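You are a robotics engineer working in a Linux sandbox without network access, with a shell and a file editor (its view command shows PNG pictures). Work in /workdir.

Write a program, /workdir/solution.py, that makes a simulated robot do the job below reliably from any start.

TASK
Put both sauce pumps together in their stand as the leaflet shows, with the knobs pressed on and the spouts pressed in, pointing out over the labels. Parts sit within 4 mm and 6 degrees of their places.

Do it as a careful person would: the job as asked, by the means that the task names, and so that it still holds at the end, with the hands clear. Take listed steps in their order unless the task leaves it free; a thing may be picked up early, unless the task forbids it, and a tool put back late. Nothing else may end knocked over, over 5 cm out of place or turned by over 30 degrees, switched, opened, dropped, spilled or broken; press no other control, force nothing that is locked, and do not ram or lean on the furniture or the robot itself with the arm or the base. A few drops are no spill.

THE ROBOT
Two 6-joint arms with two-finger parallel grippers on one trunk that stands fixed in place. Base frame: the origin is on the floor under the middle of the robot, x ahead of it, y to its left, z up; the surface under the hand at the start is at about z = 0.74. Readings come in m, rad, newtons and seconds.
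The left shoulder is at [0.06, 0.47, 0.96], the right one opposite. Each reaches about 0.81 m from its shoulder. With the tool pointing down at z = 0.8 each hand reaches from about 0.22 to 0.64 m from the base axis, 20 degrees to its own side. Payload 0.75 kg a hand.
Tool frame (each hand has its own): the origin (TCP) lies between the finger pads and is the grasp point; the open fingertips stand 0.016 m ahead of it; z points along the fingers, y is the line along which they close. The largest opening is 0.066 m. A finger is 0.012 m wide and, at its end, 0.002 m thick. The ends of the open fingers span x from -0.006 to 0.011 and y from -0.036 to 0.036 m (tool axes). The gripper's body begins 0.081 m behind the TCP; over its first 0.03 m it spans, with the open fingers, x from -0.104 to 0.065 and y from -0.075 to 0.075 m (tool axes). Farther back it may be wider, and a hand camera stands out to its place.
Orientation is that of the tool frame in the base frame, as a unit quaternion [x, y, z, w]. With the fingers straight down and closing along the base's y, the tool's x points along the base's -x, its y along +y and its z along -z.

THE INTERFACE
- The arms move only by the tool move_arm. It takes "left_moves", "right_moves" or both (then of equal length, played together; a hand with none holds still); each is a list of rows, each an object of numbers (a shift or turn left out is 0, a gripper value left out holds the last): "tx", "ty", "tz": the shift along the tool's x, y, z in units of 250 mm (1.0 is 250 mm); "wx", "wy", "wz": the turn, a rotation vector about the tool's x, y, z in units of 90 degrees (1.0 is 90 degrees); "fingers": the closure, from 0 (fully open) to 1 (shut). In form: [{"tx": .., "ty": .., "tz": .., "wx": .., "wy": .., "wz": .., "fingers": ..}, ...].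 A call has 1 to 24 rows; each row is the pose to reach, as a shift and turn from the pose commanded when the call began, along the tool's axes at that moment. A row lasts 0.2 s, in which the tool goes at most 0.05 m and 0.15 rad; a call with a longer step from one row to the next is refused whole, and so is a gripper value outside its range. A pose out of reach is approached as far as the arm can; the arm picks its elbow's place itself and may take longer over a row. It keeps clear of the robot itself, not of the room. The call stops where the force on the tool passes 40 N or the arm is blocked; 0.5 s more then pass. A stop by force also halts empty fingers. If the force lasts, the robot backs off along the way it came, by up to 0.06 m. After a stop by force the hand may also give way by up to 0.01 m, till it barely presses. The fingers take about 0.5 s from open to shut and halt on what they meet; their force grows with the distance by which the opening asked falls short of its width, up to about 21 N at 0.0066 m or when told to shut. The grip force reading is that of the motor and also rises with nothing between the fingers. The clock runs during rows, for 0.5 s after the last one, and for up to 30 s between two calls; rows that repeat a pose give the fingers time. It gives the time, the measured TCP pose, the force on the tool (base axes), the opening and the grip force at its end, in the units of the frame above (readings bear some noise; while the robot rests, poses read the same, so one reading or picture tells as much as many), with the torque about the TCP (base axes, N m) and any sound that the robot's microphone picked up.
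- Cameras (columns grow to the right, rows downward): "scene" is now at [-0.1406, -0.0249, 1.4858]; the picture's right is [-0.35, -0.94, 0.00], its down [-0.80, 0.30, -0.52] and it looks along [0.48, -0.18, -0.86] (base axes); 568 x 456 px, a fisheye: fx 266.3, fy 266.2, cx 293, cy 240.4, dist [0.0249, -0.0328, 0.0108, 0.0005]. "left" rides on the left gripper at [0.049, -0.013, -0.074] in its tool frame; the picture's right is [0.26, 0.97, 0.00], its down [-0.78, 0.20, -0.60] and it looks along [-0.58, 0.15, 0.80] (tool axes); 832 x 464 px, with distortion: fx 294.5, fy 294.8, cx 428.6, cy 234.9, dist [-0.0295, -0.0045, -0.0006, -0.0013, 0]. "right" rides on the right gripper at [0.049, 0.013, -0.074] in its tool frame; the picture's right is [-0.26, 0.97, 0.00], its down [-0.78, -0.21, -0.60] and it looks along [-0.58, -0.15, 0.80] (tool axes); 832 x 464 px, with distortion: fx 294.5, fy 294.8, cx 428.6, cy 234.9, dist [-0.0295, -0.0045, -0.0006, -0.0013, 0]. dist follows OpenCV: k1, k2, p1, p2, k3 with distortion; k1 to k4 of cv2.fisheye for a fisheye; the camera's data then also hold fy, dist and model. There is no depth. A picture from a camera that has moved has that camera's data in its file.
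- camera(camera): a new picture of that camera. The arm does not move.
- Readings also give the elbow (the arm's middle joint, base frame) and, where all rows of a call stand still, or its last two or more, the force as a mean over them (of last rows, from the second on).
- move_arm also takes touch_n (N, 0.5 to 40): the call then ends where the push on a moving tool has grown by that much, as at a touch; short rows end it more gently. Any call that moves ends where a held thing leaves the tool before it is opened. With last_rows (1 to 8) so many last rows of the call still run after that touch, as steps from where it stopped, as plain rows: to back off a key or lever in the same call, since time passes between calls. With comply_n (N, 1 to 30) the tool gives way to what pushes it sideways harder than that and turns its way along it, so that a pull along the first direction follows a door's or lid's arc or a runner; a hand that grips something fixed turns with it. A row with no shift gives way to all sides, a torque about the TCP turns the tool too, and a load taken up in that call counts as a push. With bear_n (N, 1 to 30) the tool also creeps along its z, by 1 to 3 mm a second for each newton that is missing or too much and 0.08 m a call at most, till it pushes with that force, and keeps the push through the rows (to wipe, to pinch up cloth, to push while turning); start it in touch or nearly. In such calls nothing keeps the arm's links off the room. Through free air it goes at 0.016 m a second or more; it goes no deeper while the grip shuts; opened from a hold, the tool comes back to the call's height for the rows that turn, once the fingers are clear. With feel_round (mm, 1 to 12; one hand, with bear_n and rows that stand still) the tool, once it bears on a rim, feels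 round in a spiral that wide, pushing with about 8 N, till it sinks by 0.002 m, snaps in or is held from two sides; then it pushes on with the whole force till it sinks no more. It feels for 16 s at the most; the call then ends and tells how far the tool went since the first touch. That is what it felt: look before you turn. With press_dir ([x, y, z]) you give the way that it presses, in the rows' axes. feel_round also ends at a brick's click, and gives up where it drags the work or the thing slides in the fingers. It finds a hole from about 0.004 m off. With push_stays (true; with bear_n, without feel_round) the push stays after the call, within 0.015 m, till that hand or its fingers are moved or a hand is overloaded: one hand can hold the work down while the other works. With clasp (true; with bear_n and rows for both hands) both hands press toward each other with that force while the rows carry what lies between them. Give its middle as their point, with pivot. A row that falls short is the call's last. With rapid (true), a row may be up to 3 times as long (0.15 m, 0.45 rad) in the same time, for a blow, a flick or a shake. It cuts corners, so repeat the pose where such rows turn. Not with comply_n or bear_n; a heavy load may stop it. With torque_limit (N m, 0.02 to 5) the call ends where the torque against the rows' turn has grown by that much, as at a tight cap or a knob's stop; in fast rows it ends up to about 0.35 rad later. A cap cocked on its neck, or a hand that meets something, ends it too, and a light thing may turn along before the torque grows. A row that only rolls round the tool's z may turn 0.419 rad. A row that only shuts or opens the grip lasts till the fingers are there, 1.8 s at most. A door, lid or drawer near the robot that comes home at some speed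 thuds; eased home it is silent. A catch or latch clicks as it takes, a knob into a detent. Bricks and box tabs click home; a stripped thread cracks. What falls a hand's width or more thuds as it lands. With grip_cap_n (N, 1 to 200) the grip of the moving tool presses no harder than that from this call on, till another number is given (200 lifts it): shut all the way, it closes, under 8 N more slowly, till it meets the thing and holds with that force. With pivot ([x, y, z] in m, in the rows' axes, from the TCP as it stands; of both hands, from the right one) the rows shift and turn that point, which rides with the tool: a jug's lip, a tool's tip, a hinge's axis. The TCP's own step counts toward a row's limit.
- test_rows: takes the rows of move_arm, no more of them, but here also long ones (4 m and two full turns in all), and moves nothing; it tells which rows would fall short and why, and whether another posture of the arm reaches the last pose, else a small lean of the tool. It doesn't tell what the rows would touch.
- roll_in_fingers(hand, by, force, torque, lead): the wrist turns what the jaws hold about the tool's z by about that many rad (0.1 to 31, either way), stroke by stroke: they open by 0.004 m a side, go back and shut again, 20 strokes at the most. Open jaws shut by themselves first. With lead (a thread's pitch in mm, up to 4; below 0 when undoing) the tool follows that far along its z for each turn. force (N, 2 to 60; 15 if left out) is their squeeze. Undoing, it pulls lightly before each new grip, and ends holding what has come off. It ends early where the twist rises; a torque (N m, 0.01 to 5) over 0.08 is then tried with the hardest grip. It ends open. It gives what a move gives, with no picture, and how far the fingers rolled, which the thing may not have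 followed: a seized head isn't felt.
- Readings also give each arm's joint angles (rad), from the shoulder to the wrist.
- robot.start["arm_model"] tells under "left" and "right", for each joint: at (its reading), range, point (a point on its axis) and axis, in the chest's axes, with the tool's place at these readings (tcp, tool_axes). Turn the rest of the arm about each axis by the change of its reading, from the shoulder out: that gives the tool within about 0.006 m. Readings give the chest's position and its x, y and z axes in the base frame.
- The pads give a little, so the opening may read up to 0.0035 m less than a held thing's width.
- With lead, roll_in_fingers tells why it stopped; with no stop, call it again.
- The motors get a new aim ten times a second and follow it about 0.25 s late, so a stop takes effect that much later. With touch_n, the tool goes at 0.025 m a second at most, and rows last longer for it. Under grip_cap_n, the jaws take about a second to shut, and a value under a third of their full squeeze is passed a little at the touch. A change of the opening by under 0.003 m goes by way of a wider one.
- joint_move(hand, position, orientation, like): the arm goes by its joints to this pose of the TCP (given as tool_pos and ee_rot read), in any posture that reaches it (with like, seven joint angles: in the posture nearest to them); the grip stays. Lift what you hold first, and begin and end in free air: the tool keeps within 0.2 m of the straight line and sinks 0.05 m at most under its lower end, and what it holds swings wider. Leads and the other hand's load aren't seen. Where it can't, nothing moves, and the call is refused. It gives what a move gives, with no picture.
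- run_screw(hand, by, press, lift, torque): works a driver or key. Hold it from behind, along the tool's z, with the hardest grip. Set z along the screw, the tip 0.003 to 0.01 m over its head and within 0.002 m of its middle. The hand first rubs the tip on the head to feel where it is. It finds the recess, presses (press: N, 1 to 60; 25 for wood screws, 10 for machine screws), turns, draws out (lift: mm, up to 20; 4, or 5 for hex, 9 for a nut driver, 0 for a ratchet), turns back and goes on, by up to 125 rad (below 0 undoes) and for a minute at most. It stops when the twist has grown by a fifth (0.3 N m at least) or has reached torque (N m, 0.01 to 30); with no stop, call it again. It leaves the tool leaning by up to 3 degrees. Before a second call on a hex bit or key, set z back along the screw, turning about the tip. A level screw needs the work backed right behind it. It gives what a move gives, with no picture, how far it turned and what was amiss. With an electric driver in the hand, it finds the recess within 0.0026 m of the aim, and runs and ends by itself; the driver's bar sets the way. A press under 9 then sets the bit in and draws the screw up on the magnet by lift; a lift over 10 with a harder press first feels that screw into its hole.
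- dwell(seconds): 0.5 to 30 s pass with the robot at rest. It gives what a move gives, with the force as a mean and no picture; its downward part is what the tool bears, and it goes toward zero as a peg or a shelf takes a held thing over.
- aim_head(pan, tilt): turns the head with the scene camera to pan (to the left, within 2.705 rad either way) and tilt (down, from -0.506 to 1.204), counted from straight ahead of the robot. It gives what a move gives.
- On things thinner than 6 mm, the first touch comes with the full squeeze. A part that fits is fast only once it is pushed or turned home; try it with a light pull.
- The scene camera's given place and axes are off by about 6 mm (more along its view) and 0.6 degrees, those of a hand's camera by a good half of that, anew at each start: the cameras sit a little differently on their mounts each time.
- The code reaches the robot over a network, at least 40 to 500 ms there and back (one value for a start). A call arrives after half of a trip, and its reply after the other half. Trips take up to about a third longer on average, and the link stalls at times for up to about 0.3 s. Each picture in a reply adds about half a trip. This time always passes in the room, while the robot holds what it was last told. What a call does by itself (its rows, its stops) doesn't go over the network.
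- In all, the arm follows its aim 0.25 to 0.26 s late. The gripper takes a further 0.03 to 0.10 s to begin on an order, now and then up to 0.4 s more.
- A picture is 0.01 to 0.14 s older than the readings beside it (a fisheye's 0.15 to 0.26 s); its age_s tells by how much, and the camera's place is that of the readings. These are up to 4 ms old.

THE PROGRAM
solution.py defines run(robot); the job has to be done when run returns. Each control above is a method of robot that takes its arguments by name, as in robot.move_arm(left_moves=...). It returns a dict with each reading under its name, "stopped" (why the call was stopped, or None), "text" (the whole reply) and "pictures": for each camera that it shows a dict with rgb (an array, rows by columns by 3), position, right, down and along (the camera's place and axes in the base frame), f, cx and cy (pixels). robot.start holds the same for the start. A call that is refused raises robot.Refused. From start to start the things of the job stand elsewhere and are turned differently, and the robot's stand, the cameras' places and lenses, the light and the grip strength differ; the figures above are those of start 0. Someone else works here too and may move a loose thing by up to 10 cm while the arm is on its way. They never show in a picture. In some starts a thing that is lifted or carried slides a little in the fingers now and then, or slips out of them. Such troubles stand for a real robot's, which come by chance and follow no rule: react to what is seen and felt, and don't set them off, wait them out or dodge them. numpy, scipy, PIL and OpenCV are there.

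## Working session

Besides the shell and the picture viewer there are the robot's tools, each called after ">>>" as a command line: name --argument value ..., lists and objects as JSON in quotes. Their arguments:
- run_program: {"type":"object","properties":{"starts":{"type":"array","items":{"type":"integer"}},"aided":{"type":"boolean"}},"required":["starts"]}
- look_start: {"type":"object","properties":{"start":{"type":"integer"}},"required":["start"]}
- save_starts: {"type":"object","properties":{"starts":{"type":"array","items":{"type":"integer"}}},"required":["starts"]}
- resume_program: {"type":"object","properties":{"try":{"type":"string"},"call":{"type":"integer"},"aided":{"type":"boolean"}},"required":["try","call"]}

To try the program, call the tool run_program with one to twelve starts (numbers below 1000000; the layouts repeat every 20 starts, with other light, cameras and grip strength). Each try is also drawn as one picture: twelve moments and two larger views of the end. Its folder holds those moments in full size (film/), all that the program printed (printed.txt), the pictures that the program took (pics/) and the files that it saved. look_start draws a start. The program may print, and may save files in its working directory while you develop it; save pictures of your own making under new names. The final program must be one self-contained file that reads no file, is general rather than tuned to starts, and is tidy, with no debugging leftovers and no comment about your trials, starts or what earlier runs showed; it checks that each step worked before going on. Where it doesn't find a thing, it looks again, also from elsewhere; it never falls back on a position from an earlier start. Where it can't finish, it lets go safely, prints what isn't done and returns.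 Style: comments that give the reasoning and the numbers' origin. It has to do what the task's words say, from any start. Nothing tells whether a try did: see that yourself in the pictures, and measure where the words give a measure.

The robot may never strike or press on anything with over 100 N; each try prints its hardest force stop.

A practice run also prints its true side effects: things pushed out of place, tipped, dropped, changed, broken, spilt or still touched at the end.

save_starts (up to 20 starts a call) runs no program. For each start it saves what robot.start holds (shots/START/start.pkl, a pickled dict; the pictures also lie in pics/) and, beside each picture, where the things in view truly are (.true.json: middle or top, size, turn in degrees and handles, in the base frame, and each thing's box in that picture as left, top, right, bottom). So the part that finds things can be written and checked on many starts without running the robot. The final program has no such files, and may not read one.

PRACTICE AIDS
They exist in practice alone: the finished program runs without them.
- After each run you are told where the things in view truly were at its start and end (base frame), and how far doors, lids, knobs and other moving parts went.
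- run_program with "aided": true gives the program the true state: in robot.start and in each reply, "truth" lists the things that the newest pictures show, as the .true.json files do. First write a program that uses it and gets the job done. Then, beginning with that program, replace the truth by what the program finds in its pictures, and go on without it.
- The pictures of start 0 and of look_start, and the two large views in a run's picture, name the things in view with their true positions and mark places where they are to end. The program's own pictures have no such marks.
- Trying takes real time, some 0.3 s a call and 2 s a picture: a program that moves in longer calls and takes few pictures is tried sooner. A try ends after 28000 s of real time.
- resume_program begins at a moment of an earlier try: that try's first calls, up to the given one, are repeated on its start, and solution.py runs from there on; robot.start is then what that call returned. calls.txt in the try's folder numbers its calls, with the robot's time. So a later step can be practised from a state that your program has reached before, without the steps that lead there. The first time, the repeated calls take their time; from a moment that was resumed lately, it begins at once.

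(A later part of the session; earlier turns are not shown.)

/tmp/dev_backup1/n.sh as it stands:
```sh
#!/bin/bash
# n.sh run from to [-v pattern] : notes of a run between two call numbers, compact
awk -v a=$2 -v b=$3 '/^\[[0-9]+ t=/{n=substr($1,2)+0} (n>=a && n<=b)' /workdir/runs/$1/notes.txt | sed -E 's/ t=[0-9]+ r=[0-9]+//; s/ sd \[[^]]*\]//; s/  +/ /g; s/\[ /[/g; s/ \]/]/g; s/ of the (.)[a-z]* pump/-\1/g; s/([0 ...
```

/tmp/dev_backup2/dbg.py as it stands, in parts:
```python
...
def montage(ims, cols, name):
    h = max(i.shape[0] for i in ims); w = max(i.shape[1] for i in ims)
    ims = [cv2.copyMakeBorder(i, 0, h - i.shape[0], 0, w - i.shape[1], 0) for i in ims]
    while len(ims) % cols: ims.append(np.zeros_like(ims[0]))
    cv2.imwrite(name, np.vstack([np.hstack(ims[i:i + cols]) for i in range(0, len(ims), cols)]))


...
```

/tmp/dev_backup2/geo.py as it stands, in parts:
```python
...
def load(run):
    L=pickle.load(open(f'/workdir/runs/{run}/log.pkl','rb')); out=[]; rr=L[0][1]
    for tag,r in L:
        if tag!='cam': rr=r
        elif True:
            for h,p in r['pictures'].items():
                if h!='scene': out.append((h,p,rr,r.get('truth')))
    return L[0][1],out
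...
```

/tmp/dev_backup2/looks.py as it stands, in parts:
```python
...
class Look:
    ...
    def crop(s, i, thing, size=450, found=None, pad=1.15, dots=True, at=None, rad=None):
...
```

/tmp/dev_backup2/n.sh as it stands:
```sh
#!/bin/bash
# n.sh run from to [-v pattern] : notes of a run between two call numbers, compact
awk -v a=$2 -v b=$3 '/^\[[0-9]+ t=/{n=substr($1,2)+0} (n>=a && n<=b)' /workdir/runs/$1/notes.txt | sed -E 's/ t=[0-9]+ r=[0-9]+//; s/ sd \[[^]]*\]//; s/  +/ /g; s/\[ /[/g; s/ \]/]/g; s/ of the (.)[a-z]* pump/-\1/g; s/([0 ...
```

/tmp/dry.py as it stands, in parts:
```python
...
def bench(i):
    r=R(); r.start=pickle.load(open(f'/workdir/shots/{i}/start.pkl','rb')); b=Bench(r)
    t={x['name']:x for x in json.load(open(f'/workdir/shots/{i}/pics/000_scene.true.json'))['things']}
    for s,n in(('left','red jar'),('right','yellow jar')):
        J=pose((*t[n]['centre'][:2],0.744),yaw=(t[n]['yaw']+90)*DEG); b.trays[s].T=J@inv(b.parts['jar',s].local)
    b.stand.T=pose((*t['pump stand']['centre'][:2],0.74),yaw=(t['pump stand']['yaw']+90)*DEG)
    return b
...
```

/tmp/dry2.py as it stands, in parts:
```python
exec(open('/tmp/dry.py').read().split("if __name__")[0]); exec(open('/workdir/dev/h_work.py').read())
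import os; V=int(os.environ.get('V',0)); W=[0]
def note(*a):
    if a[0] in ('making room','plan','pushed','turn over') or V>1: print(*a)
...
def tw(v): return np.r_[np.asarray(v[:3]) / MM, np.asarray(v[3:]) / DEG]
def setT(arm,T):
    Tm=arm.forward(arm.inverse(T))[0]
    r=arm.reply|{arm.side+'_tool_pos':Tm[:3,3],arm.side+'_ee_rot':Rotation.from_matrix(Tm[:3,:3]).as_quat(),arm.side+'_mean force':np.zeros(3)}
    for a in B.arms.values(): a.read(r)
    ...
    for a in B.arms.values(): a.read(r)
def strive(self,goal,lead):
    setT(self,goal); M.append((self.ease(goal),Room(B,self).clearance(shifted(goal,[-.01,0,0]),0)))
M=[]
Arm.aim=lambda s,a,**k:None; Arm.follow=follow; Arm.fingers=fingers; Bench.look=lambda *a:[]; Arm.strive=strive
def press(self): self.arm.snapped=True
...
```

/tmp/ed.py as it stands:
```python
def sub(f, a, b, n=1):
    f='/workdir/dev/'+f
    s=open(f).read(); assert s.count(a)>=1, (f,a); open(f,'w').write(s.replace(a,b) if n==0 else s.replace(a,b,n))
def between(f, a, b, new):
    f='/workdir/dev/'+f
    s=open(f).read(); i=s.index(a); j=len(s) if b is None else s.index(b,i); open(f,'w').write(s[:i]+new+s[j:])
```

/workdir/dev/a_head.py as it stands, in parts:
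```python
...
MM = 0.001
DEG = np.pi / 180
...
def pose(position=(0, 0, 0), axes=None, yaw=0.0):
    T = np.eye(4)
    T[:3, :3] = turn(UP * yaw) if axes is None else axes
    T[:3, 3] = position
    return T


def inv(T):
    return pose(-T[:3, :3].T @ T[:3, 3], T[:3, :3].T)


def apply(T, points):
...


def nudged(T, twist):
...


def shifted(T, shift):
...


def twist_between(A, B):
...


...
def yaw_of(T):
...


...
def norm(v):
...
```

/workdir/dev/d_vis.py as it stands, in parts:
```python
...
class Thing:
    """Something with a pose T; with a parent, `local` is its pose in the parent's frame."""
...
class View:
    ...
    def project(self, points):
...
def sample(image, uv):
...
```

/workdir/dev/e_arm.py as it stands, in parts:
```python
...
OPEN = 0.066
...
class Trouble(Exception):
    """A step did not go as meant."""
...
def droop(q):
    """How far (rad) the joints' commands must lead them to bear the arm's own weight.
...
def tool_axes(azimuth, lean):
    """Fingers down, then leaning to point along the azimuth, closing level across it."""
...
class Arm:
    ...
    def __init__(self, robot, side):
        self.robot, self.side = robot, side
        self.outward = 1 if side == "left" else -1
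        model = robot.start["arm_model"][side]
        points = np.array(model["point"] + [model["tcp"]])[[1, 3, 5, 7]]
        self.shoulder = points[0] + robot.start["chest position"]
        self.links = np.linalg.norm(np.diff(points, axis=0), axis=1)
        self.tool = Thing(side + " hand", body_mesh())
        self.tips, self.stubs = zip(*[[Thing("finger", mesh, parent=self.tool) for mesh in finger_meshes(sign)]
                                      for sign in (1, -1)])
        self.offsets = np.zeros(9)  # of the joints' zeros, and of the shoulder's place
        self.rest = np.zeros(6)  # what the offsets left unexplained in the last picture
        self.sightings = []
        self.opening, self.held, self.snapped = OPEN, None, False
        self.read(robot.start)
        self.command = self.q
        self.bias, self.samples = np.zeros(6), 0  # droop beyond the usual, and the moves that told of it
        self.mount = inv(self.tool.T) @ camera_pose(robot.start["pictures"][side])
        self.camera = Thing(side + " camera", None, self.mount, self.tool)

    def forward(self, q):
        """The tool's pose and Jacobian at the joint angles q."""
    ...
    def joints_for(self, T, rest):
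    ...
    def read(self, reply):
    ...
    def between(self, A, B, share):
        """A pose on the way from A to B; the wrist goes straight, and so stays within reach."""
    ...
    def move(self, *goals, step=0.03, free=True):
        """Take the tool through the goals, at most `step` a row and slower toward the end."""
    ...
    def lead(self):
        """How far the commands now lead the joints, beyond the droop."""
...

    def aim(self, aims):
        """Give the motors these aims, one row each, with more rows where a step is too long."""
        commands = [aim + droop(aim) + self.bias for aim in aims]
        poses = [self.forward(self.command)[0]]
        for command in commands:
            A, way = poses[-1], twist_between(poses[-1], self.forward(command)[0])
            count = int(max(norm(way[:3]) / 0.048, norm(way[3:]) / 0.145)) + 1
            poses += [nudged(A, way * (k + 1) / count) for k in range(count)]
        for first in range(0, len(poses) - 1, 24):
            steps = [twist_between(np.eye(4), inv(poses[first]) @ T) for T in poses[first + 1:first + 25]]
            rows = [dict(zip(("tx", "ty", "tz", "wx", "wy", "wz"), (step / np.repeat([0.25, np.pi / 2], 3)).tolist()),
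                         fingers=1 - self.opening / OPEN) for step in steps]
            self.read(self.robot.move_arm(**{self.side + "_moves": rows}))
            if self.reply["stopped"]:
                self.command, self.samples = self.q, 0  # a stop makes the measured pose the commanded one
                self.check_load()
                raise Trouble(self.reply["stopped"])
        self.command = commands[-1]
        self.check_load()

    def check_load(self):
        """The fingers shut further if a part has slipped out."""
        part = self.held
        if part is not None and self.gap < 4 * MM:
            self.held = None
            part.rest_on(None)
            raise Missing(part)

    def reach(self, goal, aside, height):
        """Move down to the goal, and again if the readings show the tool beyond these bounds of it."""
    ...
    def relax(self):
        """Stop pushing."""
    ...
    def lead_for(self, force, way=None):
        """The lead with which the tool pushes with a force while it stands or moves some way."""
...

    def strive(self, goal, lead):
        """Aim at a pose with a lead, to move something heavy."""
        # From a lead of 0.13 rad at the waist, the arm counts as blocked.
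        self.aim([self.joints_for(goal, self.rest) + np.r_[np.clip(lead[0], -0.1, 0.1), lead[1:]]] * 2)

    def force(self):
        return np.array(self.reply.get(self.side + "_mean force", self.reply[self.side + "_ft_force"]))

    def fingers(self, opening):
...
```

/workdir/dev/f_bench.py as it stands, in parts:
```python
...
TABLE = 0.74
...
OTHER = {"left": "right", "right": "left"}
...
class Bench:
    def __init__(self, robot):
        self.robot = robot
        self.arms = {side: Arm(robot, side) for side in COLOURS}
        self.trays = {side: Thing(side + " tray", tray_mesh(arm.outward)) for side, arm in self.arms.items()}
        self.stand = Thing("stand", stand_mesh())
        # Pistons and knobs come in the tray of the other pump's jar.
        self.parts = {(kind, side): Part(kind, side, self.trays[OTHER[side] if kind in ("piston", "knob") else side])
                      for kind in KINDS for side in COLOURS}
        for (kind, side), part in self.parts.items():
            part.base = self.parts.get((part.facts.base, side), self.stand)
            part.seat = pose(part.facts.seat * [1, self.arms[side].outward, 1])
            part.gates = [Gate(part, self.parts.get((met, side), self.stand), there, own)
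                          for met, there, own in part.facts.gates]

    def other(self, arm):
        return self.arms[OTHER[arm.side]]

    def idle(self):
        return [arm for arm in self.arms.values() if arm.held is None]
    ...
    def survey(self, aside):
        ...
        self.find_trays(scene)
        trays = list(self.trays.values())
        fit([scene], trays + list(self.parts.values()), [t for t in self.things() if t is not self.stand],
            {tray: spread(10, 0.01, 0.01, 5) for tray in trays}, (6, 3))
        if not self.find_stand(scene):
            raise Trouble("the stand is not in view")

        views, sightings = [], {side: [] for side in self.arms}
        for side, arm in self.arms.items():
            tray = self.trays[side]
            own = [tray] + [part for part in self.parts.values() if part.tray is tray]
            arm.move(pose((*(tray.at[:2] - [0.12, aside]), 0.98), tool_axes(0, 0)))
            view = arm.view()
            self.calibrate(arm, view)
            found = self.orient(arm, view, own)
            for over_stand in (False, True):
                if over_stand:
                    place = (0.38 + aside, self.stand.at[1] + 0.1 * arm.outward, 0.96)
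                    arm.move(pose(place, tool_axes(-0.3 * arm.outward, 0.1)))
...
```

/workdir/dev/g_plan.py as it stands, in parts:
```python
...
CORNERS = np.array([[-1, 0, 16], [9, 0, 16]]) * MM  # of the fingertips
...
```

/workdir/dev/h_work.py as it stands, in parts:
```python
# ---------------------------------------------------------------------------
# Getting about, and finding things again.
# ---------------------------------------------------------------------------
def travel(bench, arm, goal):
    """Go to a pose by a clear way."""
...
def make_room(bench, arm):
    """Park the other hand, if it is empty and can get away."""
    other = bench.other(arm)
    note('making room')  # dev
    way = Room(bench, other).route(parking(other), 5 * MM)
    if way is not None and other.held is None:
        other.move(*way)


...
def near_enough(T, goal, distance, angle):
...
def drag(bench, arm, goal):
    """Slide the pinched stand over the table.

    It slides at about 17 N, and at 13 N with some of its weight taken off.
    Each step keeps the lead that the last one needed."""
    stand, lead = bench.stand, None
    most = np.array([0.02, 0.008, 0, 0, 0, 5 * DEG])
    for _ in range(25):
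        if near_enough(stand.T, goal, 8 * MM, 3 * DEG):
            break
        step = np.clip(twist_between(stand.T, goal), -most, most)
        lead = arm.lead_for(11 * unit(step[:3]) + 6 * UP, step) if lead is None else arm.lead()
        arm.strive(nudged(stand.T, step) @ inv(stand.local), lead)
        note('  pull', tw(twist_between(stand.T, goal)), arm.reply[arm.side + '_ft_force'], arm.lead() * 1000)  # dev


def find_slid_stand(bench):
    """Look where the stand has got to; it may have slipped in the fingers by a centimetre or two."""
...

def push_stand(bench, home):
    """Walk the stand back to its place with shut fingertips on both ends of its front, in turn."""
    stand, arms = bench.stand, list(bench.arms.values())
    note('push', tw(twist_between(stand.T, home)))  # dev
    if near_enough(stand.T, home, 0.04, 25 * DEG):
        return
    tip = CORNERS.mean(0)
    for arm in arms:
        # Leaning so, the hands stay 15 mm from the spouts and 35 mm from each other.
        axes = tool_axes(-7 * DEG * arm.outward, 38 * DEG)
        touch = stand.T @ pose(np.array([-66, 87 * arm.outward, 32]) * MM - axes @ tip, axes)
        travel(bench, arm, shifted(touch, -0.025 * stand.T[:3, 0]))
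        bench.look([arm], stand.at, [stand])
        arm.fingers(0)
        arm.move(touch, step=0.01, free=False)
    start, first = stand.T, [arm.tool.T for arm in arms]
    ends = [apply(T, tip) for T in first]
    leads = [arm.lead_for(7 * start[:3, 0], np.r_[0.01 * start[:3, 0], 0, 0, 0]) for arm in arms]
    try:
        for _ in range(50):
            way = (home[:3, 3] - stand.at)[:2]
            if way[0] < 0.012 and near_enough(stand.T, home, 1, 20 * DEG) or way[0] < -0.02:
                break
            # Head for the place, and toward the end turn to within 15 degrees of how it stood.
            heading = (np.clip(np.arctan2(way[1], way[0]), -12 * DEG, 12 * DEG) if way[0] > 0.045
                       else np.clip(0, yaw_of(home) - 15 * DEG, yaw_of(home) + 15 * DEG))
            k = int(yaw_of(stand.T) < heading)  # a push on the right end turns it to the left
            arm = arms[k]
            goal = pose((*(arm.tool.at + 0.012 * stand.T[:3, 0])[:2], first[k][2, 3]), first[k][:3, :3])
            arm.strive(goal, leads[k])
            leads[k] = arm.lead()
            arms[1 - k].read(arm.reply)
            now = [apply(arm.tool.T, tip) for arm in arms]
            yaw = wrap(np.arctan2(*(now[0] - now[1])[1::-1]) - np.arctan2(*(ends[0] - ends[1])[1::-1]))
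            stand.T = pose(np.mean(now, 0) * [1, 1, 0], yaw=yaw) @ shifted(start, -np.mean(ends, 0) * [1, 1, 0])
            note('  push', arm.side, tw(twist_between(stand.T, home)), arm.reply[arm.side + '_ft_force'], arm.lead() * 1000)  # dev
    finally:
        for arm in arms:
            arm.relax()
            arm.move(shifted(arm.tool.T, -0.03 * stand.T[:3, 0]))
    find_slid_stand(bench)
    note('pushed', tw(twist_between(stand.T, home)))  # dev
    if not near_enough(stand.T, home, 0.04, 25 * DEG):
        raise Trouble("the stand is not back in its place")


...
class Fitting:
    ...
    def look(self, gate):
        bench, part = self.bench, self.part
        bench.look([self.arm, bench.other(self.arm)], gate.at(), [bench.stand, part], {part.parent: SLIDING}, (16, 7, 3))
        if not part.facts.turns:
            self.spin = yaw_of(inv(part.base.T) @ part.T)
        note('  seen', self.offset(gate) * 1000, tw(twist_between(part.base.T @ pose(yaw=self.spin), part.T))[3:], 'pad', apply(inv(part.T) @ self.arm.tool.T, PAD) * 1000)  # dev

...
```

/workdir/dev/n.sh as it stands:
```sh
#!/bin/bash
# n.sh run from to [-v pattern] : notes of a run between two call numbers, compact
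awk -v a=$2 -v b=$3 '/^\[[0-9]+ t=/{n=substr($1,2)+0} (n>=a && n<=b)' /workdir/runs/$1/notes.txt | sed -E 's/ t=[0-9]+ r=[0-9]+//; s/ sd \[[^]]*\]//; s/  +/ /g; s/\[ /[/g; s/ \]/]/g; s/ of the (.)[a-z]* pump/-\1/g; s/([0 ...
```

```bash
cd /workdir; export OMP_NUM_THREADS=1; cat > /tmp/e30.py <<'E'
exec(open('/tmp/ed.py').read())
between('h_work.py','def push_stand(bench, home):','# ---------------------------------------------------------------------------\n# The parts.','''def push_stand(bench, home):
    """Slide the stand back to its place between both hands, each with a finger round a front corner."""
    stand, arms = bench.stand, list(bench.arms.values())
    note('push', tw(twist_between(stand.T, home)))  # dev
    if near_enough(stand.T, home, 0.04, 25 * DEG):
        return
    corners, holds = [np.array([-62, 100 * arm.outward, 30]) * MM for arm in arms], []
    for arm, corner in zip(arms, corners):
        # Turned so, the open hand stays 20 mm from the pump, and one finger reaches 15 mm round
        # the corner when the other meets the stand's end.
        axes = tool_axes(-77 * DEG * arm.outward, 35 * DEG)
        hook, prop = (axes @ (CORNERS[0] + [0, sign * arm.outward * OPEN / 2, 0]) for sign in (-1, 1))
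        holds.append(pose(corner - [hook[0], *prop[1:]], axes))
    clear = [shifted(hold, [-0.012, 0.02 * arm.outward, 0]) for arm, hold in zip(arms, holds)]
    for arm, hold, beside in zip(arms, holds, clear):
        arm.fingers(OPEN)
        travel(bench, arm, stand.T @ beside)
        bench.look([arm], stand.at, [stand])
        arm.move(stand.T @ shifted(hold, [-0.008, 0, 0]), stand.T @ hold, step=0.01, free=False)
    # Well within the 5 cm and 30 degrees allowed, and no farther than the arms easily reach.
    goal = pose(home[:3, 3] - [0.015, 0, 0], yaw=np.clip(0, *(yaw_of(home) + np.array([-18, 18]) * DEG)))
    most = np.array([0.012, 0.008, 0, 0, 0, 6 * DEG])
    try:
        for _ in range(30):
            step = np.clip(twist_between(stand.T, goal), -most, most)
            if step[0] < 5 * MM:
                break
            # With the pumps it slides at about 24 N. Pressing inward as well keeps the fingers
            # round the corners, and spares the soft waist joints.
            for arm, hold in zip(arms, holds):
                arm.strive(nudged(stand.T, step) @ hold, arm.lead_for(np.array([12, -10 * arm.outward, 0]), step))
            left, right = (apply(arm.tool.T @ inv(hold), corner) for arm, hold, corner in zip(arms, holds, corners))
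            front = pose((*(left + right)[:2] / 2, TABLE), yaw=np.arctan2(*(left - right)[1::-1]) - np.pi / 2)
            stand.T = front @ pose((-corners[0][0], 0, 0))
            note('  push', tw(twist_between(stand.T, goal))[[0, 1, 5]], 'width', round(norm(left - right) * 1000), 'z', np.array([left[2], right[2]]) * 1000 - 740, *[np.array(arm.reply[arm.side + '_ft_force']) for arm in arms])  # dev
    finally:
        for arm in arms:
            arm.relax()
        for arm, beside in zip(arms, clear):
            arm.move(stand.T @ beside, free=False)
    find_slid_stand(bench)
    note('pushed', tw(twist_between(stand.T, home)))  # dev
    if not near_enough(stand.T, home, 0.04, 25 * DEG):
        raise Trouble("the stand is not back in its place")


''')
sub('e_arm.py','''            self.read(self.robot.move_arm(**{self.side + "_moves": rows}))
            if self.reply["stopped"]:
                self.command, self.samples = self.q, 0  # a stop makes the measured pose the commanded one
                self.check_load()
                raise Trouble(self.reply["stopped"])
''','''            reply = self.robot.move_arm(**{self.side + "_moves": rows})
            for arm in (self, self.partner):
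                arm.read(reply)
                if reply["stopped"]:
                    arm.command = arm.q  # a stop makes the measured poses the commanded ones
            if reply["stopped"]:
                self.check_load()
                raise Trouble(reply["stopped"])
''')
sub('e_arm.py','''        self.robot, self.side = robot, side
''','''        self.robot, self.side, self.partner = robot, side, None
''')
sub('f_bench.py','''        self.trays = {side: Thing(side''','''        for side, arm in self.arms.items():
            arm.partner = self.arms[OTHER[side]]
        self.trays = {side: Thing(side''')
sub('f_bench.py','''    def other(self, arm):
        return self.arms[OTHER[arm.side]]

''','')
for f in ('g_plan.py','h_work.py'):
    sub(f,'bench.other(arm)','arm.partner',0)
sub('h_work.py','bench.other(self.arm)','self.arm.partner',0)
E
python /tmp/e30.py; grep -n "other(" dev/[a-h]_*.py; grep -n "samples" dev/[a-h]_*.py; cat dev/build.py; python /tmp/dry2.py push 4 13 18 19 10 2>&1 | tail -20
```

```text
dev/e_arm.py:63:        self.bias, self.samples = np.zeros(6), 0  # droop beyond the usual, and the moves that told of it
dev/e_arm.py:185:            self.samples += 1
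dev/e_arm.py:186:            self.bias += np.clip(at - self.q, -0.015, 0.015) * max(0.15, 1 / (self.samples + 1))
"""build.py final | build.py dev [main.py]"""
import sys, glob, re, os
mode = sys.argv[1]
files = sorted(glob.glob('/workdir/dev/[a-z]_*.py'))
text = ''.join(open(f).read().rstrip('\n') + '\n\n\n' for f in files)
if mode == 'final':
    text = ''.join(l for l in text.splitlines(True) if not l.rstrip().endswith('# dev'))
    text = text.replace('#final ', '')
    text = re.sub(r'\n{4,}', '\n\n\n', text).rstrip('\n') + '\n'
else:
    text += open('/workdir/dev/dbg.py').read() + open('/workdir/dev/hook.py').read() + open('/workdir/dev/dump.py').read()
    for extra in sys.argv[2:]:
        text += open(extra).read()
    text += '\n_run = run\ndef run(robot): hooked(_run, robot)\n'
open('/workdir/solution.py', 'w').write(text)
compile(text, 'solution.py', 'exec')
print(len(text.splitlines()), 'lines')
4 [ 0.57 -0.05] -29 [ 0.4  -0.05  0.74]
pushed [ 15.   0.   0.   0.   0. -18.]
26 [-0.1   0.15]
8s
13 [ 0.61 -0.06] -3 [ 0.4  -0.06  0.74]
pushed [15. -0.  0.  0.  0. -3.]
32 [0.06 0.19]
8s
18 [ 0.6  -0.05] -22 [ 0.4  -0.05  0.74]
pushed [ 17.   0.   0.   0.   0. -18.]
30 [0.05 0.16]
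9s
19 [ 0.61 -0.04] 16 [ 0.4  -0.05  0.74]
pushed [15. -0.  0.  0.  0. 16.]
32 [0.05 0.19]
9s
10 [ 0.5  -0.04] -5 [ 0.4  -0.03  0.74]
pushed [15. -0.  0.  0.  0. -5.]
14 [0.06 0.17]
8s
```

```bash
cd /workdir; export OMP_NUM_THREADS=1; python - <<'E'
exec(open('/tmp/ed.py').read())
sub('e_arm.py','arm.command = arm.q  # a stop','arm.command, arm.samples = arm.q, 0  # a stop')
sub('h_work.py','np.array([-18, 18])','np.array([-20, 20])')
E
python dev/build.py dev; echo /workdir/runs/013_start4/state0559.pkl > dev/resume.txt; sed -n '557,561p' runs/013_start4/calls.txt | cut -c1-200; ls runs/013_start9/state* | tail -2
```

```text
1961 lines
557 916.3 s move_arm
558 916.9 s camera
559 917.0 s camera
560 925.4 s move_arm
561 925.4 s camera
runs/013_start9/state0531.pkl
runs/013_start9/state0556.pkl
```

>>> resume_program --try "013_start4" --call 559 --aided true

```text
start 4: the program ran to its end; ended at 1082 s after 72 calls; force stops 1, the hardest at 40 N; side effects: none; picture: runs/014_start4/film.png
truly, at the start (base frame, m): pump stand middle [0.571, -0.053, 0.765], turned -119.0 degrees; red jar middle [0.66, 0.3, 0.791], turned -90.0 degrees; pump barrel middle [0.685, 0.225, 0.788], turned -90.0 degrees; valve ball middle [0.465, 0.15, 0.762], turned -90.0 degrees; pump spring middle [0.54, 0.15, 0.762], turned -90.0 degrees; red piston middle [0.629, -0.264, 0.784], turned -92.0 degrees; pump lid middle [0.515, 0.3, 0.756], turned -90.0 degrees; yellow jar middle [0.609, -0.413, 0.791], turned -92.0 degrees; pump barrel middle [0.636, -0.339, 0.788], turned -92.0 degrees; valve ball middle [0.419, -0.256, 0.762], turned -92.0 degrees; pump spring middle [0.494, -0.259, 0.762], turned -92.0 degrees; yellow piston middle [0.675, 0.15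, 0.784], turned -90.0 degrees; pump lid middle [0.464, -0.408, 0.756], turned -92.0 degrees; pump spout middle [0.579, 0.218, 0.77], turned -90.0 degrees; red knob middle [0.427, -0.325, 0.756], turned -92.0 degrees; pump spout middle [0.53, -0.328, 0.77], turned -92.0 degrees
truly, at the end (base frame, m): pump stand middle [0.561, -0.049, 0.765], turned -103.0 degrees; red jar middle [0.571, -0.001, 0.795], turned -103.0 degrees; red piston middle [0.57, -0.001, 0.85], turned -55.0 degrees; pump lid middle [0.57, -0.002, 0.848], turned -103.0 degrees; yellow jar middle [0.549, -0.097, 0.795], turned -103.0 degrees; yellow piston middle [0.548, -0.096, 0.85], turned -133.0 degrees; pump lid middle [0.548, -0.096, 0.848], turned -103.0 degrees; pump spout middle [0.519, 0.009, 0.873], turned -102.0 degrees; red knob middle [0.57, -0.001, 0.894], turned -129.0 degrees; pump spout middle [0.497, -0.085, 0.873], turned -102.0 degrees; yellow knob middle [0.548, -0.096, 0.894], turned -74.0 degrees; sauce pump set parts tray middle [0.526, -0.34, 0.762], turned -92.0 degrees; sauce pump set parts tray middle [0.575, 0.23, 0.762], turned -90.0 degrees
Both pumps are together.
```

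```bash
cd /workdir; dev/n.sh 014_start4 559 700 'hand |truth|all ' | cut -c1-220 | head -70
```

```text
[559] saved state
[559] push [157.6 -5.4 0. 0. 0. -30.7]
[563] needed stand [0.7 435.5]
[567] needed stand [0.8 369.5]
[570] push [123.9 1.5 -3.4] width 201 z [32.5 28.4] [-12. 9.9 0.8] [-4.3 -4.4 -5.6]
[572] push [106. 3.3 1.7] width 199 z [35.7 31.6] [-10.5 9.2 3.1] [-16.9 -14. 7.]
[574] push [89.2 3.8 2.7] width 199 z [36.7 30.7] [-12. 9.6 6.6] [-16.7 -13.2 7.6]
[576] push [70.1 3.2 2.9] width 199 z [37.1 32.3] [-8.7 7. -1.6] [-15.6 -9.5 3.5]
[578] !!! stopped in row 2 (right hand): the force on the tool passed its limit at 40 N (the readings are from after the stop); the commanded pose is now the measured one
[582] TROUBLE 0 stopped in row 2 (right hand): the force on the tool passed its limit at 40 N (the readings are from after the stop); the commanded pose is now the measured one
 File "solution.py", line 1578, in push_stand
 arm.strive(nudged(stand.T, step) @ hold, arm.lead_for(np.array([12, -10 * arm.outward, 0]), step))
 ~~~~~~~~~~^^^^^^^^^^^^^^^^^^^^^^^^^^^^^^^^^^^^^^^^^^^^^^^^^^^^^^^^^^^^^^^^^^^^^^^^^^^^^^^^^^^^^^^^
 File "solution.py", line 830, in strive
 self.aim([self.joints_for(goal, self.rest) + np.r_[np.clip(lead[0], -0.1, 0.1), lead[1:]]] * 2)
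 ~~~~~~~~^^^^^^^^^^^^^^^^^^^^^^^^^^^^^^^^^^^^^^^^^^^^^^^^^^^^^^^^^^^^^^^^^^^^^^^^^^^^^^^^^^^^^^^
 File "solution.py", line 780, in aim
 raise Trouble(reply["stopped"])
<run_path>.Trouble: stopped in row 2 (right hand): the force on the tool passed its limit at 40 N (the readings are from after the stop); the commanded pose is now the measured one

[586] push [85.1 3.2 -0. 0. -0. -17.0]
[589] needed stand [0.3 388.1]
[589] TROUBLE 1 the stand is not where it was
 File "solution.py", line 1467, in persist
 return step(bench, *arguments)
 File "solution.py", line 1565, in push_stand
 bench.look([arm], stand.at, [stand])
 ~~~~~~~~~~^^^^^^^^^^^^^^^^^^^^^^^^^^
 File "solution.py", line 1020, in look
 raise Missing(thing)
<run_path>.Missing: the stand is not where it was

[595] hunt stand 21 trials [0.5 0.5 0.5 0.5 0.3 0.2 0.3 0.2] [493.1 -54.0 740.] [0. -15.3]
[597] hunt stand 5 trials [0.5 0.4 0.5 0.3 0.4] [493.4 -52.7 740.] [0. -15.5]
[597] push [72.0 -0.0 -0. 0. -0. -14.2]
[600] needed stand [0.7 438.8]
[604] needed stand [0.8 419.8]
[607] push [37.6 1.2 2.7] width 198 z [30.9 30.9] [0.8 1. -1.9] [-14.4 -9.4 0.2]
[609] push [18.2 0.1 3.4] width 199 z [38.1 34.6] [-8.7 8.1 -0.2] [-18.2 -12.2 3.1]
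[611] push [-0.9 -0.0 3.7] width 199 z [39.6 36.2] [-8.4 8.9 0.2] [-19.2 -12.9 5.8]
[619] stand [3.2 3.4 -0. 0. -0. 0.0] [0.6 403.8]
[619] needed stand [0.7 938.3]
[619] pushed [10.7 -3.5 -0. -0. 0. -16.2]
[623] jar-r [-0.0 0.0 0.1 -0.0 -0.2 -0.2] [0.8 41.]
[623] lid-r [0.2 -0.0 -0.1 0.0 0.3 0.3] [0.7 146.7]
[623] spout-r [0.2 0.0 0.4 0.3 0.2 0.5] [0.8 73.3]
[623] knob-r [0.0 0.0 0.1 -0.1 0.5 0.] [0.9 104.1]
[623] needed stand [0.7 1237.8] jar-r [0.8 388.2] lid-r [0.8 220.1] spout-r [0.8 73.3] knob-r [0.9 104.1]
[623] final jar-r [-0.6 -0.7 0.1 0.0 -0.3 -0.3]
[623] final lid-r [-0.2 -0.6 -0.1 0.0 0.2 0.5]
[623] final spout-r [0.2 0.0 0.5 0.4 0.0 0.8]
[623] final knob-r [0. 0.0 0.1 -0.0 0.7 0.]
[627] jar-y [-0.2 -0.1 0.1 -0.2 -0.1 -0.3] [0.9 60.]
[627] lid-y [0.0 0.0 0.0 0.2 0.2 0.1] [0.8 212.1]
[627] spout-y [0.6 0.0 0.2 -0.0 -0.3 -0.1] [0.7 80.8]
[627] knob-y [-0.1 0.0 0.1 0.0 0.3 0.] [0.8 109.1]
[627] needed stand [0.7 1233.6] jar-y [0.8 485.0] lid-y [0.8 292.9] spout-y [0.7 80.8] knob-y [0.8 109.1]
[627] final jar-y [-0.8 0.7 0.1 -0.2 -0.2 -0.1]
[627] final lid-y [-0.3 0.3 0.0 0.3 0.2 0.0]
[627] final spout-y [0.6 0.1 0.3 0.5 -1.4 1.2]
[627] final knob-y [-0.1 0.0 0.1 0.1 0.5 0.]
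[631] cpu 59
```

```bash
cd /workdir; cat > /tmp/l1.py <<'E'
import pickle,sys,numpy as np
np.set_printoptions(precision=2,suppress=True,linewidth=220)
L=pickle.load(open(f'/workdir/runs/{sys.argv[1]}/log.pkl','rb'))
for c,name,k,r in L:
    if int(sys.argv[2])<=c<=int(sys.argv[3]) and name=='move_arm':
        print(c,list(k)[0][:1],len(list(k.values())[0]),'t%.1f'%r['t'],*[f"{s[0]} {(np.array(r[s+'_tool_pos'])*1000).astype(int)} F{np.array(r[s+'_ft_force']).round(0).astype(int)} q{np.array(r[s+'_joint angles'])[[0,1,3,4,5,6]]}" for s in sys.argv[4:]], r['stopped'] and 'STOP', r.get('heard'))
E
python /tmp/l1.py 014_start4 568 582 right; python /tmp/l1.py 014_start4 568 578 left; python /tmp/l1.py 013_start9 569 573 right; python - <<'E'
import pickle
L=pickle.load(open('/workdir/runs/014_start4/log.pkl','rb'))
for c,n,k,r in L:
    if c==578: print(k, r['text'][:900])
E
```

```text
568 r 6 t936.4 r [ 382 -147  780] F[-4 -1  2] q[ 0.6   0.52  2.03  1.27  0.46 -1.95] None None
569 l 3 t937.6 r [ 385 -152  779] F[-6 -6  2] q[ 0.59  0.52  2.03  1.27  0.46 -1.93] None None
570 r 3 t938.8 r [ 388 -148  781] F[-4 -4 -6] q[ 0.62  0.5   2.05  1.38  0.38 -1.96] None None
571 l 2 t939.8 r [ 393 -149  786] F[-3 -3 -4] q[ 0.61  0.5   2.05  1.38  0.38 -1.93] None None
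572 r 2 t940.7 r [ 398 -145  784] F[-17 -14   7] q[ 0.63  0.5   2.04  1.4   0.33 -1.86] None None
573 l 2 t941.7 r [ 403 -145  786] F[-9 -8  1] q[ 0.62  0.51  2.03  1.41  0.33 -1.87] None None
574 r 2 t942.7 r [ 413 -144  782] F[-17 -13   8] q[ 0.61  0.53  1.98  1.31  0.35 -1.78] None None
575 l 2 t943.6 r [ 419 -145  785] F[-10  -9   0] q[ 0.6   0.54  1.97  1.31  0.35 -1.78] None None
576 r 2 t944.7 r [ 432 -143  784] F[-16 -10   4] q[ 0.58  0.56  1.91  1.21  0.38 -1.71] None None
577 l 2 t945.7 r [ 437 -144  786] F[-10  -8   2] q[ 0.57  0.56  1.9   1.2   0.37 -1.7 ] None None
578 r 2 t946.8 r [ 442 -143  782] F[ 1  0 -1] q[ 0.56  0.59  1.86  1.12  0.41 -1.6 ] STOP None
579 l 3 t948.0 r [ 442 -143  782] F[ 1  1 -1] q[ 0.56  0.59  1.86  1.12  0.41 -1.6 ] None None
580 r 3 t949.1 r [ 442 -143  782] F[ 0  1 -3] q[ 0.56  0.59  1.86  1.12  0.4  -1.6 ] None None
581 l 6 t950.9 r [ 442 -143  782] F[-1  0 -4] q[ 0.56  0.58  1.86  1.12  0.4  -1.6 ] None None
582 r 6 t952.8 r [ 421 -158  791] F[ 4  2 -3] q[ 0.57  0.5   2.01  1.37  0.34 -1.87] None None
568 r 6 t936.4 l [383  54 784] F[-5  4  3] q[ 0.79  0.62  1.79  1.06  0.36 -1.44] None None
569 l 3 t937.6 l [408  52 784] F[-14  12  -2] q[ 0.73  0.68  1.66  0.94  0.49 -1.45] None None
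570 r 3 t938.8 l [414  52 788] F[-12  10   1] q[ 0.73  0.68  1.65  0.94  0.49 -1.45] None None
571 l 2 t939.8 l [436  50 789] F[-14  12   3] q[ 0.68  0.74  1.52  0.88  0.61 -1.47] None None
572 r 2 t940.7 l [442  51 792] F[-10   9   3] q[ 0.68  0.74  1.52  0.88  0.61 -1.48] None None
573 l 2 t941.7 l [453  50 791] F[-17  14   4] q[ 0.66  0.77  1.45  0.84  0.65 -1.45] None None
574 r 2 t942.7 l [460  51 793] F[-12  10   7] q[ 0.65  0.77  1.44  0.84  0.64 -1.44] None None
575 l 2 t943.6 l [471  50 792] F[-17  13   6] q[ 0.64  0.81  1.37  0.8   0.69 -1.42] None None
576 r 2 t944.7 l [479  53 793] F[-9  7 -2] q[ 0.63  0.81  1.36  0.8   0.68 -1.41] None None
577 l 2 t945.7 l [490  51 793] F[-19  14   6] q[ 0.61  0.85  1.28  0.78  0.73 -1.4 ] None None
578 r 2 t946.8 l [494  52 794] F[0 0 0] q[ 0.61  0.85  1.27  0.78  0.73 -1.4 ] STOP None
569 r 2 t923.2 r [ 362 -144  788] F[-12  -3   2] q[ 1.03  0.48  2.08 -1.33  0.5   2.09] None None
570 l 2 t924.2 r [ 367 -147  789] F[-8 -3  2] q[ 1.02  0.48  2.07 -1.33  0.5   2.09] None None
571 r 2 t925.1 r [ 377 -145  787] F[-12  -2   2] q[ 0.99  0.5   2.05 -1.36  0.47  2.05] None None
572 l 2 t926.1 r [ 383 -148  787] F[-10  -3   1] q[ 0.98  0.5   2.05 -1.36  0.47  2.05] None None
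573 r 2 t927.2 r [ 388 -145  785] F[0 1 0] q[ 0.96  0.51  2.03 -1.35  0.45  2.01] STOP None
{'right_moves': [{'tx': -0.02115088087995609, 'ty': -0.06874013166559778, 'tz': 0.017456302942647994, 'wx': 0.0009202856817567619, 'wy': 0.0011869667423136286, 'wz': -0.0016278736787190145, 'fingers': 0.0}, {'tx': -0.02115088087995609, 'ty': -0.06874013166559778, 'tz': 0.017456302942647994, 'wx': 0.0009202856817567619, 'wy': 0.0011869667423136286, 'wz': -0.0016278736787190145, 'fingers': 0.0}]} t: 946.8
left_tool_pos: [0.4947, 0.0526, 0.794]
left_ee_rot: [0.641, 0.698, -0.22, 0.231]
left_ft_force: [0.3, 0.0, 0.1]
left_moment: [0.05, 0.01, 0.03]
left_finger_gap: 0.066
left_grip_force: 0.8
left_joint angles: [0.609, 0.853, 0.0, 1.274, 0.78, 0.735, -1.398]
left_elbow: [0.2806, 0.3203, 1.1107]
right_tool_pos: [0.4427, -0.1439, 0.7822]
right_ee_rot: [-0.529, 0.793, 0.18, 0.242]
right_ft_force: [0.7, 0.4, -1.2]
right_moment: [0.0, 0.02, 0.04]
right_finger_gap: 0.066
right_grip_force: 0.7
right_joint angles: [0.565, 0.588, 0.0, 1.862, 1.119, 0.405, -1.604]
right_elbow: [0.2412, -0.3535, 1.1789]
right joints allow a turn about the tool's z of: [4.712, -1.396]
chest position: [-0.0, 0.0001, 0.9599]
chest axes: [[1.0, 0.0, 0.0], [0.0, 1.0, 0.0], [0.0, 0.0, 1.0]]
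head pan, tilt: [0.002, 0.852]
stops so far: 1, the hardest at 40 N
stopped in row 2 (right hand): the force on the tool passed
```

```bash
cd /workdir; export OMP_NUM_THREADS=1; cat > /tmp/e31.py <<'E'
exec(open('/tmp/ed.py').read())
between('e_arm.py','    def aim(self, aims):','    def check_load(self):','''    def calls(self, commands):
        """The rows that give these commands, 24 to a call; a step too long for one row gets several."""
        poses = [self.forward(self.command)[0]]
        for command in commands:
            A, way = poses[-1], twist_between(poses[-1], self.forward(command)[0])
            count = int(max(norm(way[:3]) / 0.048, norm(way[3:]) / 0.145)) + 1
            poses += [nudged(A, way * (k + 1) / count) for k in range(count)]
        for first in range(0, len(poses) - 1, 24):
            steps = [twist_between(np.eye(4), inv(poses[first]) @ T) for T in poses[first + 1:first + 25]]
            yield [dict(zip(("tx", "ty", "tz", "wx", "wy", "wz"), (step / np.repeat([0.25, np.pi / 2], 3)).tolist()),
                        fingers=1 - self.opening / OPEN) for step in steps]

    def aim(self, aims, partner_aims=()):
        """Give the motors these aims in turn; the other arm may get as many, if all steps are short."""
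        plans = {arm: [q + droop(q) + arm.bias for q in qs]
                 for arm, qs in ((self, aims), (self.partner, partner_aims)) if qs}
        for call in zip(*[arm.calls(commands) for arm, commands in plans.items()]):
            reply = self.robot.move_arm(**{arm.side + "_moves": rows for arm, rows in zip(plans, call)})
            for arm in (self, self.partner):
                arm.read(reply)
                if reply["stopped"]:
                    arm.command, arm.samples = arm.q, 0  # a stop makes the measured poses the commanded ones
            if reply["stopped"]:
                self.check_load()
                raise Trouble(reply["stopped"])
        for arm, commands in plans.items():
            arm.command = commands[-1]
        self.check_load()

''')
between('e_arm.py','    def strive(self, goal, lead):','    def force(self):','''    def ramp(self, goal, lead):
        """Aims that go gradually to a pose with a lead, to move something heavy without a jolt."""
        # From a lead of 0.13 rad at the waist, the arm counts as blocked.
        end = self.joints_for(goal, self.rest) + np.r_[np.clip(lead[0], -0.1, 0.1), lead[1:]]
        return [*np.linspace(self.q + self.lead(), end, 5)[1:], end]

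''')
sub('h_work.py','arm.strive(nudged(stand.T, step) @ inv(stand.local), lead)','arm.aim(arm.ramp(nudged(stand.T, step) @ inv(stand.local), lead))')
sub('h_work.py','''            # With the pumps it slides at about 24 N. Pressing inward as well keeps the fingers
            # round the corners, and spares the soft waist joints.
            for arm, hold in zip(arms, holds):
                arm.strive(nudged(stand.T, step) @ hold, arm.lead_for(np.array([12, -10 * arm.outward, 0]), step))
''','''            # With the pumps it slides at about 20 N. Pressing inward as well keeps the fingers
            # round the corners, and spares the soft waist joints.
            arms[0].aim(*[arm.ramp(nudged(stand.T, step) @ hold, arm.lead_for(np.array([10, -8 * arm.outward, 0]), step))
                          for arm, hold in zip(arms, holds)])
''')
sub('h_work.py','[-62, 100 * arm.outward, 30]','[-62, 100 * arm.outward, 28]')
s=open('/tmp/dry2.py').read()
s=s.replace("def strive(self,goal,lead):\n    setT(self,goal);","def strive(self,goal,lead):\n    setT(self,goal);").replace("Arm.strive=strive","Arm.ramp=strive")
open('/tmp/dry2.py','w').write(s)
E
python /tmp/e31.py; sed -i 's/Arm.aim=lambda s,a,\*\*k:None/Arm.aim=lambda s,*a,**k:None/' /tmp/dry2.py; python /tmp/dry2.py push 4 | tail -3; python dev/build.py dev
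```

```text
pushed [ 15.   0.   0.   0.   0. -20.]
26 [-0.05  0.04]
10s
1968 lines
```

>>> resume_program --try "013_start4" --call 559 --aided true

```text
start 4: the program ran to its end; ended at 996 s after 37 calls; force stops 0; side effects: none; picture: runs/015_start4/film.png
truly, at the start (base frame, m): pump stand middle [0.571, -0.053, 0.765], turned -119.0 degrees; red jar middle [0.66, 0.3, 0.791], turned -90.0 degrees; pump barrel middle [0.685, 0.225, 0.788], turned -90.0 degrees; valve ball middle [0.465, 0.15, 0.762], turned -90.0 degrees; pump spring middle [0.54, 0.15, 0.762], turned -90.0 degrees; red piston middle [0.629, -0.264, 0.784], turned -92.0 degrees; pump lid middle [0.515, 0.3, 0.756], turned -90.0 degrees; yellow jar middle [0.609, -0.413, 0.791], turned -92.0 degrees; pump barrel middle [0.636, -0.339, 0.788], turned -92.0 degrees; valve ball middle [0.419, -0.256, 0.762], turned -92.0 degrees; pump spring middle [0.494, -0.259, 0.762], turned -92.0 degrees; yellow piston middle [0.675, 0.15, 0.784], turned -90.0 degrees; pump lid middle [0.464, -0.408, 0.756], turned -92.0 degrees; pump spout middle [0.579, 0.218, 0.77], turned -90.0 degrees; red knob middle [0.427, -0.325, 0.756], turned -92.0 degrees; pump spout middle [0.53, -0.328, 0.77], turned -92.0 degrees
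truly, at the end (base frame, m): pump stand middle [0.555, -0.053, 0.765], turned -101.0 degrees; red jar middle [0.563, -0.005, 0.795], turned -101.0 degrees; red piston middle [0.562, -0.005, 0.85], turned -52.0 degrees; pump lid middle [0.562, -0.005, 0.848], turned -101.0 degrees; yellow jar middle [0.545, -0.101, 0.795], turned -101.0 degrees; yellow piston middle [0.544, -0.101, 0.85], turned -131.0 degrees; pump lid middle [0.544, -0.1, 0.848], turned -101.0 degrees; pump spout middle [0.511, 0.004, 0.873], turned -100.0 degrees; red knob middle [0.562, -0.005, 0.894], turned -126.0 degrees; pump spout middle [0.492, -0.091, 0.873], turned -100.0 degrees; yellow knob middle [0.544, -0.101, 0.894], turned -72.0 degrees; sauce pump set parts tray middle [0.526, -0.34, 0.762], turned -92.0 degrees; sauce pump set parts tray middle [0.575, 0.23, 0.762], turned -90.0 degrees
Both pumps are together.
```

```bash
cd /workdir; dev/n.sh 015_start4 559 700 'hand |truth|all |needed|final|-[ry] ' | cut -c1-220 | head -70
```

```text
[559] saved state
[559] push [157.6 -5.4 0. 0. 0. -30.7]
[568] push [125.4 -1.9 -5.6] width 199 z [28.6 29.6] [-12.9 11.7 -0.1] [-1.8 0.8 -5.4]
[569] push [108.3 -0.4 -0.5] width 199 z [30.2 32.2] [-13. 8.9 1.1] [-10.7 -9.6 4.1]
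[570] push [92.8 0.4 0.3] width 198 z [31.4 29.8] [-13.8 10.8 3.] [-12.2 -10.4 3.8]
[571] push [78.3 1.3 0.9] width 199 z [31.8 29.2] [-12.7 10.7 3.1] [-14.8 -10.1 3.8]
[572] push [62.6 1.4 0.9] width 199 z [32.4 30.3] [-12.8 11.1 2.3] [-13.5 -8. 1.8]
[573] push [49.0 1.3 1.0] width 199 z [33.6 30.3] [-12.6 10. 2.9] [-14.3 -10.3 3.9]
[574] push [34. 1.3 1.0] width 199 z [34.5 30.3] [-13.8 11. 4.6] [-16.3 -11.4 5.7]
[575] push [18.7 1.2 1.] width 199 z [34.3 28.9] [-15.7 11.2 4.4] [-13.8 -9.1 1.4]
[576] push [3.8 1.0 0.9] width 200 z [35.2 29.2] [-13.2 10.4 1.8] [-12.1 -9.3 1.8]
[584] stand [2.2 0.6 -0. 0. -0. -0.4] [0.6 467.9]
[584] pushed [16.5 0.3 -0. 0. 0. -18.6]
[596] cpu 25
```

```bash
cd /workdir; export OMP_NUM_THREADS=1; cat > /tmp/bore2.py <<'E'
exec(open('/workdir/dev/looks.py').read())
import re,subprocess
ims=[]
for run in ('013_start4','013_start9'):
    txt=subprocess.run(f"dev/n.sh {run} 0 9999 | awk '/=====/{{k=$3}} /needed/{{c=$1}} /saved/&&k~/barrel|ball|spring/{{print k,c}}'",shell=True,capture_output=True,text=True).stdout
    items=re.findall(r'(\w+)-(.) \[(\d+)',txt)
    for k,col,c in sorted(items,key=lambda i:i[1]):
        L=Look(run,int(c)); col=' red' if col=='r' else ' yellow'; bar=L['barrel'+col]
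        v=L.views[0]; print(run,k,col,apply(inv(bar.T),v.camera.at)*1000)
        ims.append(L.crop(0,bar,size=260,at=(0,0,60),rad=20,dots=False))
montage(ims,6,'/workdir/m1.png')
E
python /tmp/bore2.py
```

```text
013_start4 barrel  red [ -0.42   0.19 239.1 ]
013_start4 ball  red [  2.53   0.34 238.25]
013_start4 spring  red [  1.38  -1.58 241.15]
013_start4 barrel  yellow [  0.2    0.6  238.13]
013_start4 ball  yellow [  1.67   0.53 240.05]
013_start4 spring  yellow [  1.11   1.24 239.25]
013_start9 barrel  red [  1.71   0.17 238.95]
013_start9 ball  red [ -0.84   2.84 235.1 ]
013_start9 spring  red [  2.79   0.51 241.44]
013_start9 barrel  yellow [ -0.8   -1.39 239.56]
013_start9 ball  yellow [  2.19  -1.89 239.4 ]
013_start9 spring  yellow [  1.48  -2.57 240.23]
```

View /workdir/m1.png

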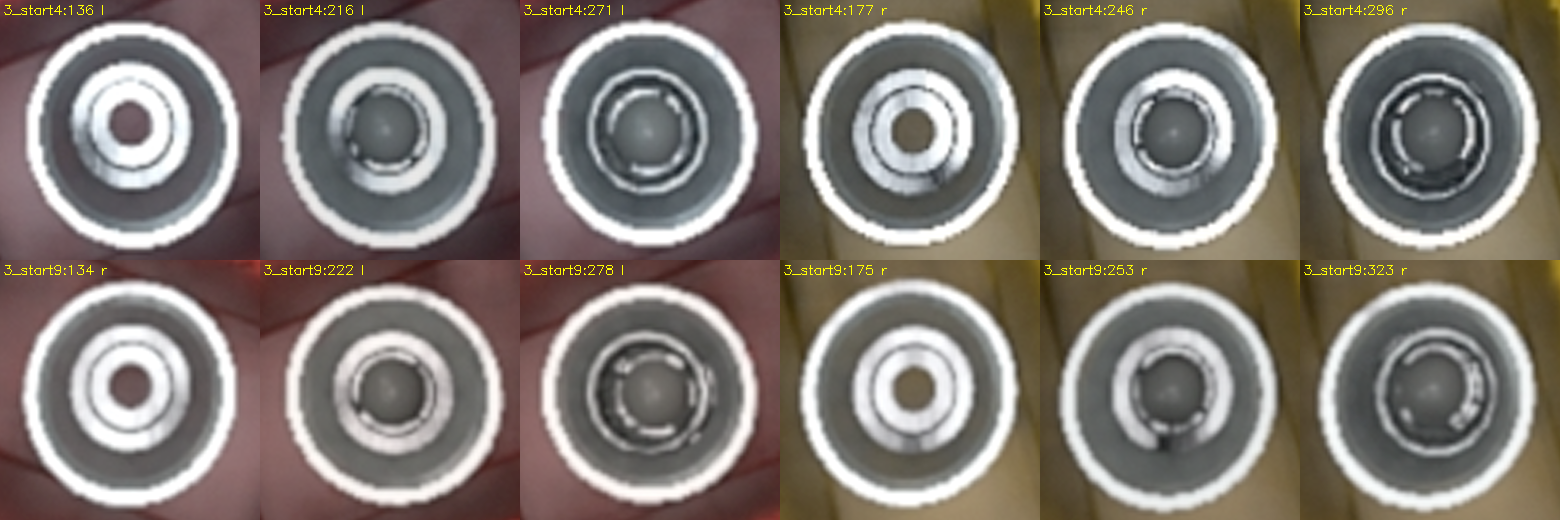

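```bash
cd /workdir; export OMP_NUM_THREADS=1; cat > /tmp/bore3.py <<'E'
exec(open('/workdir/dev/looks.py').read())
import re,subprocess
def ring(v,bar,r,z):
    a=np.linspace(0,2*np.pi,48,endpoint=False)
    p=apply(bar.T,np.c_[r*np.cos(a),r*np.sin(a),np.full(48,z)]*MM)
    return np.median(sample(v.image,v.project(p)[None]).mean(-1))
for run in sys.argv[1:]:
    txt=subprocess.run(f"dev/n.sh {run} 0 9999 | awk '/=====/{{k=$3}} /needed/{{c=$1}} /saved/&&k~/barrel|ball|spring/{{print k,c}}'",shell=True,capture_output=True,text=True).stdout
    items=re.findall(r'(\w+)-(.) \[(\d+)',txt); out=[]
    for k,col,c in sorted(items,key=lambda i:i[1]):
        L=Look(run,int(c)); col=' red' if col=='r' else ' yellow'; bar=L['barrel'+col]
        if len(L.views)>1: continue
        v=L.views[0]; rim=ring(v,bar,14.7,88); wall=ring(v,bar,12.5,60)
        out.append(f"{k[:3]} rim{rim:.0f} wall{wall:.0f} f{(ring(v,bar,6.3,4)-wall)/(rim-wall):.2f} l{(ring(v,bar,10.5,22)-wall)/(rim-wall):.2f}")
    print(run[-6:],' | '.join(out))
E
python /tmp/bore3.py 013_start4 013_start9 012_start{0,1,2,3,5,6,7,8}
```

```text
start4 bar rim250 wall68 f0.85 l0.87 | bal rim214 wall75 f-0.01 l0.91 | spr rim248 wall66 f0.06 l0.03 | bar rim244 wall62 f0.79 l0.74 | bal rim243 wall75 f-0.06 l0.64 | spr rim240 wall59 f0.04 l-0.00
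start9 bar rim248 wall73 f0.88 l0.84 | bal rim230 wall80 f-0.09 l0.74 | spr rim231 wall66 f0.03 l0.07 | bar rim243 wall70 f0.85 l0.88 | bal rim217 wall73 f-0.12 l0.85 | spr rim231 wall64 f-0.01 l0.17
start0 bal rim239 wall93 f-0.12 l0.92 | spr rim217 wall71 f0.05 l0.09 | bal rim231 wall87 f-0.14 l0.91 | spr rim208 wall62 f0.01 l0.01
start1 bal rim249 wall88 f-0.07 l0.68 | spr rim236 wall67 f0.04 l0.00 | bal rim240 wall77 f-0.12 l0.75 | spr rim248 wall63 f-0.02 l0.08
start2 bal rim235 wall85 f-0.06 l0.84 | spr rim247 wall72 f0.02 l0.21 | bal rim234 wall76 f-0.10 l0.77 | spr rim212 wall62 f-0.03 l-0.07
start3 
start5 bal rim247 wall89 f-0.13 l0.46 | spr rim252 wall71 f-0.01 l0.04 | bal rim248 wall77 f-0.18 l0.46 | spr rim247 wall63 f-0.09 l-0.03
start6 bal rim243 wall69 f-0.11 l0.63 | spr rim214 wall49 f-0.06 l-0.06 | bal rim215 wall67 f-0.13 l0.74 | spr rim193 wall54 f-0.02 l-0.04
start7 bal rim251 wall88 f-0.08 l0.80 | spr rim245 wall63 f0.03 l0.10 | bal rim208 wall67 f-0.08 l0.82 | spr rim179 wall55 f0.03 l0.05
start8 bal rim239 wall83 f-0.05 l0.84 | spr rim192 wall63 f0.03 l0.22 | bal rim248 wall88 f-0.07 l0.90 | spr rim239 wall67 f0.01 l0.10
```

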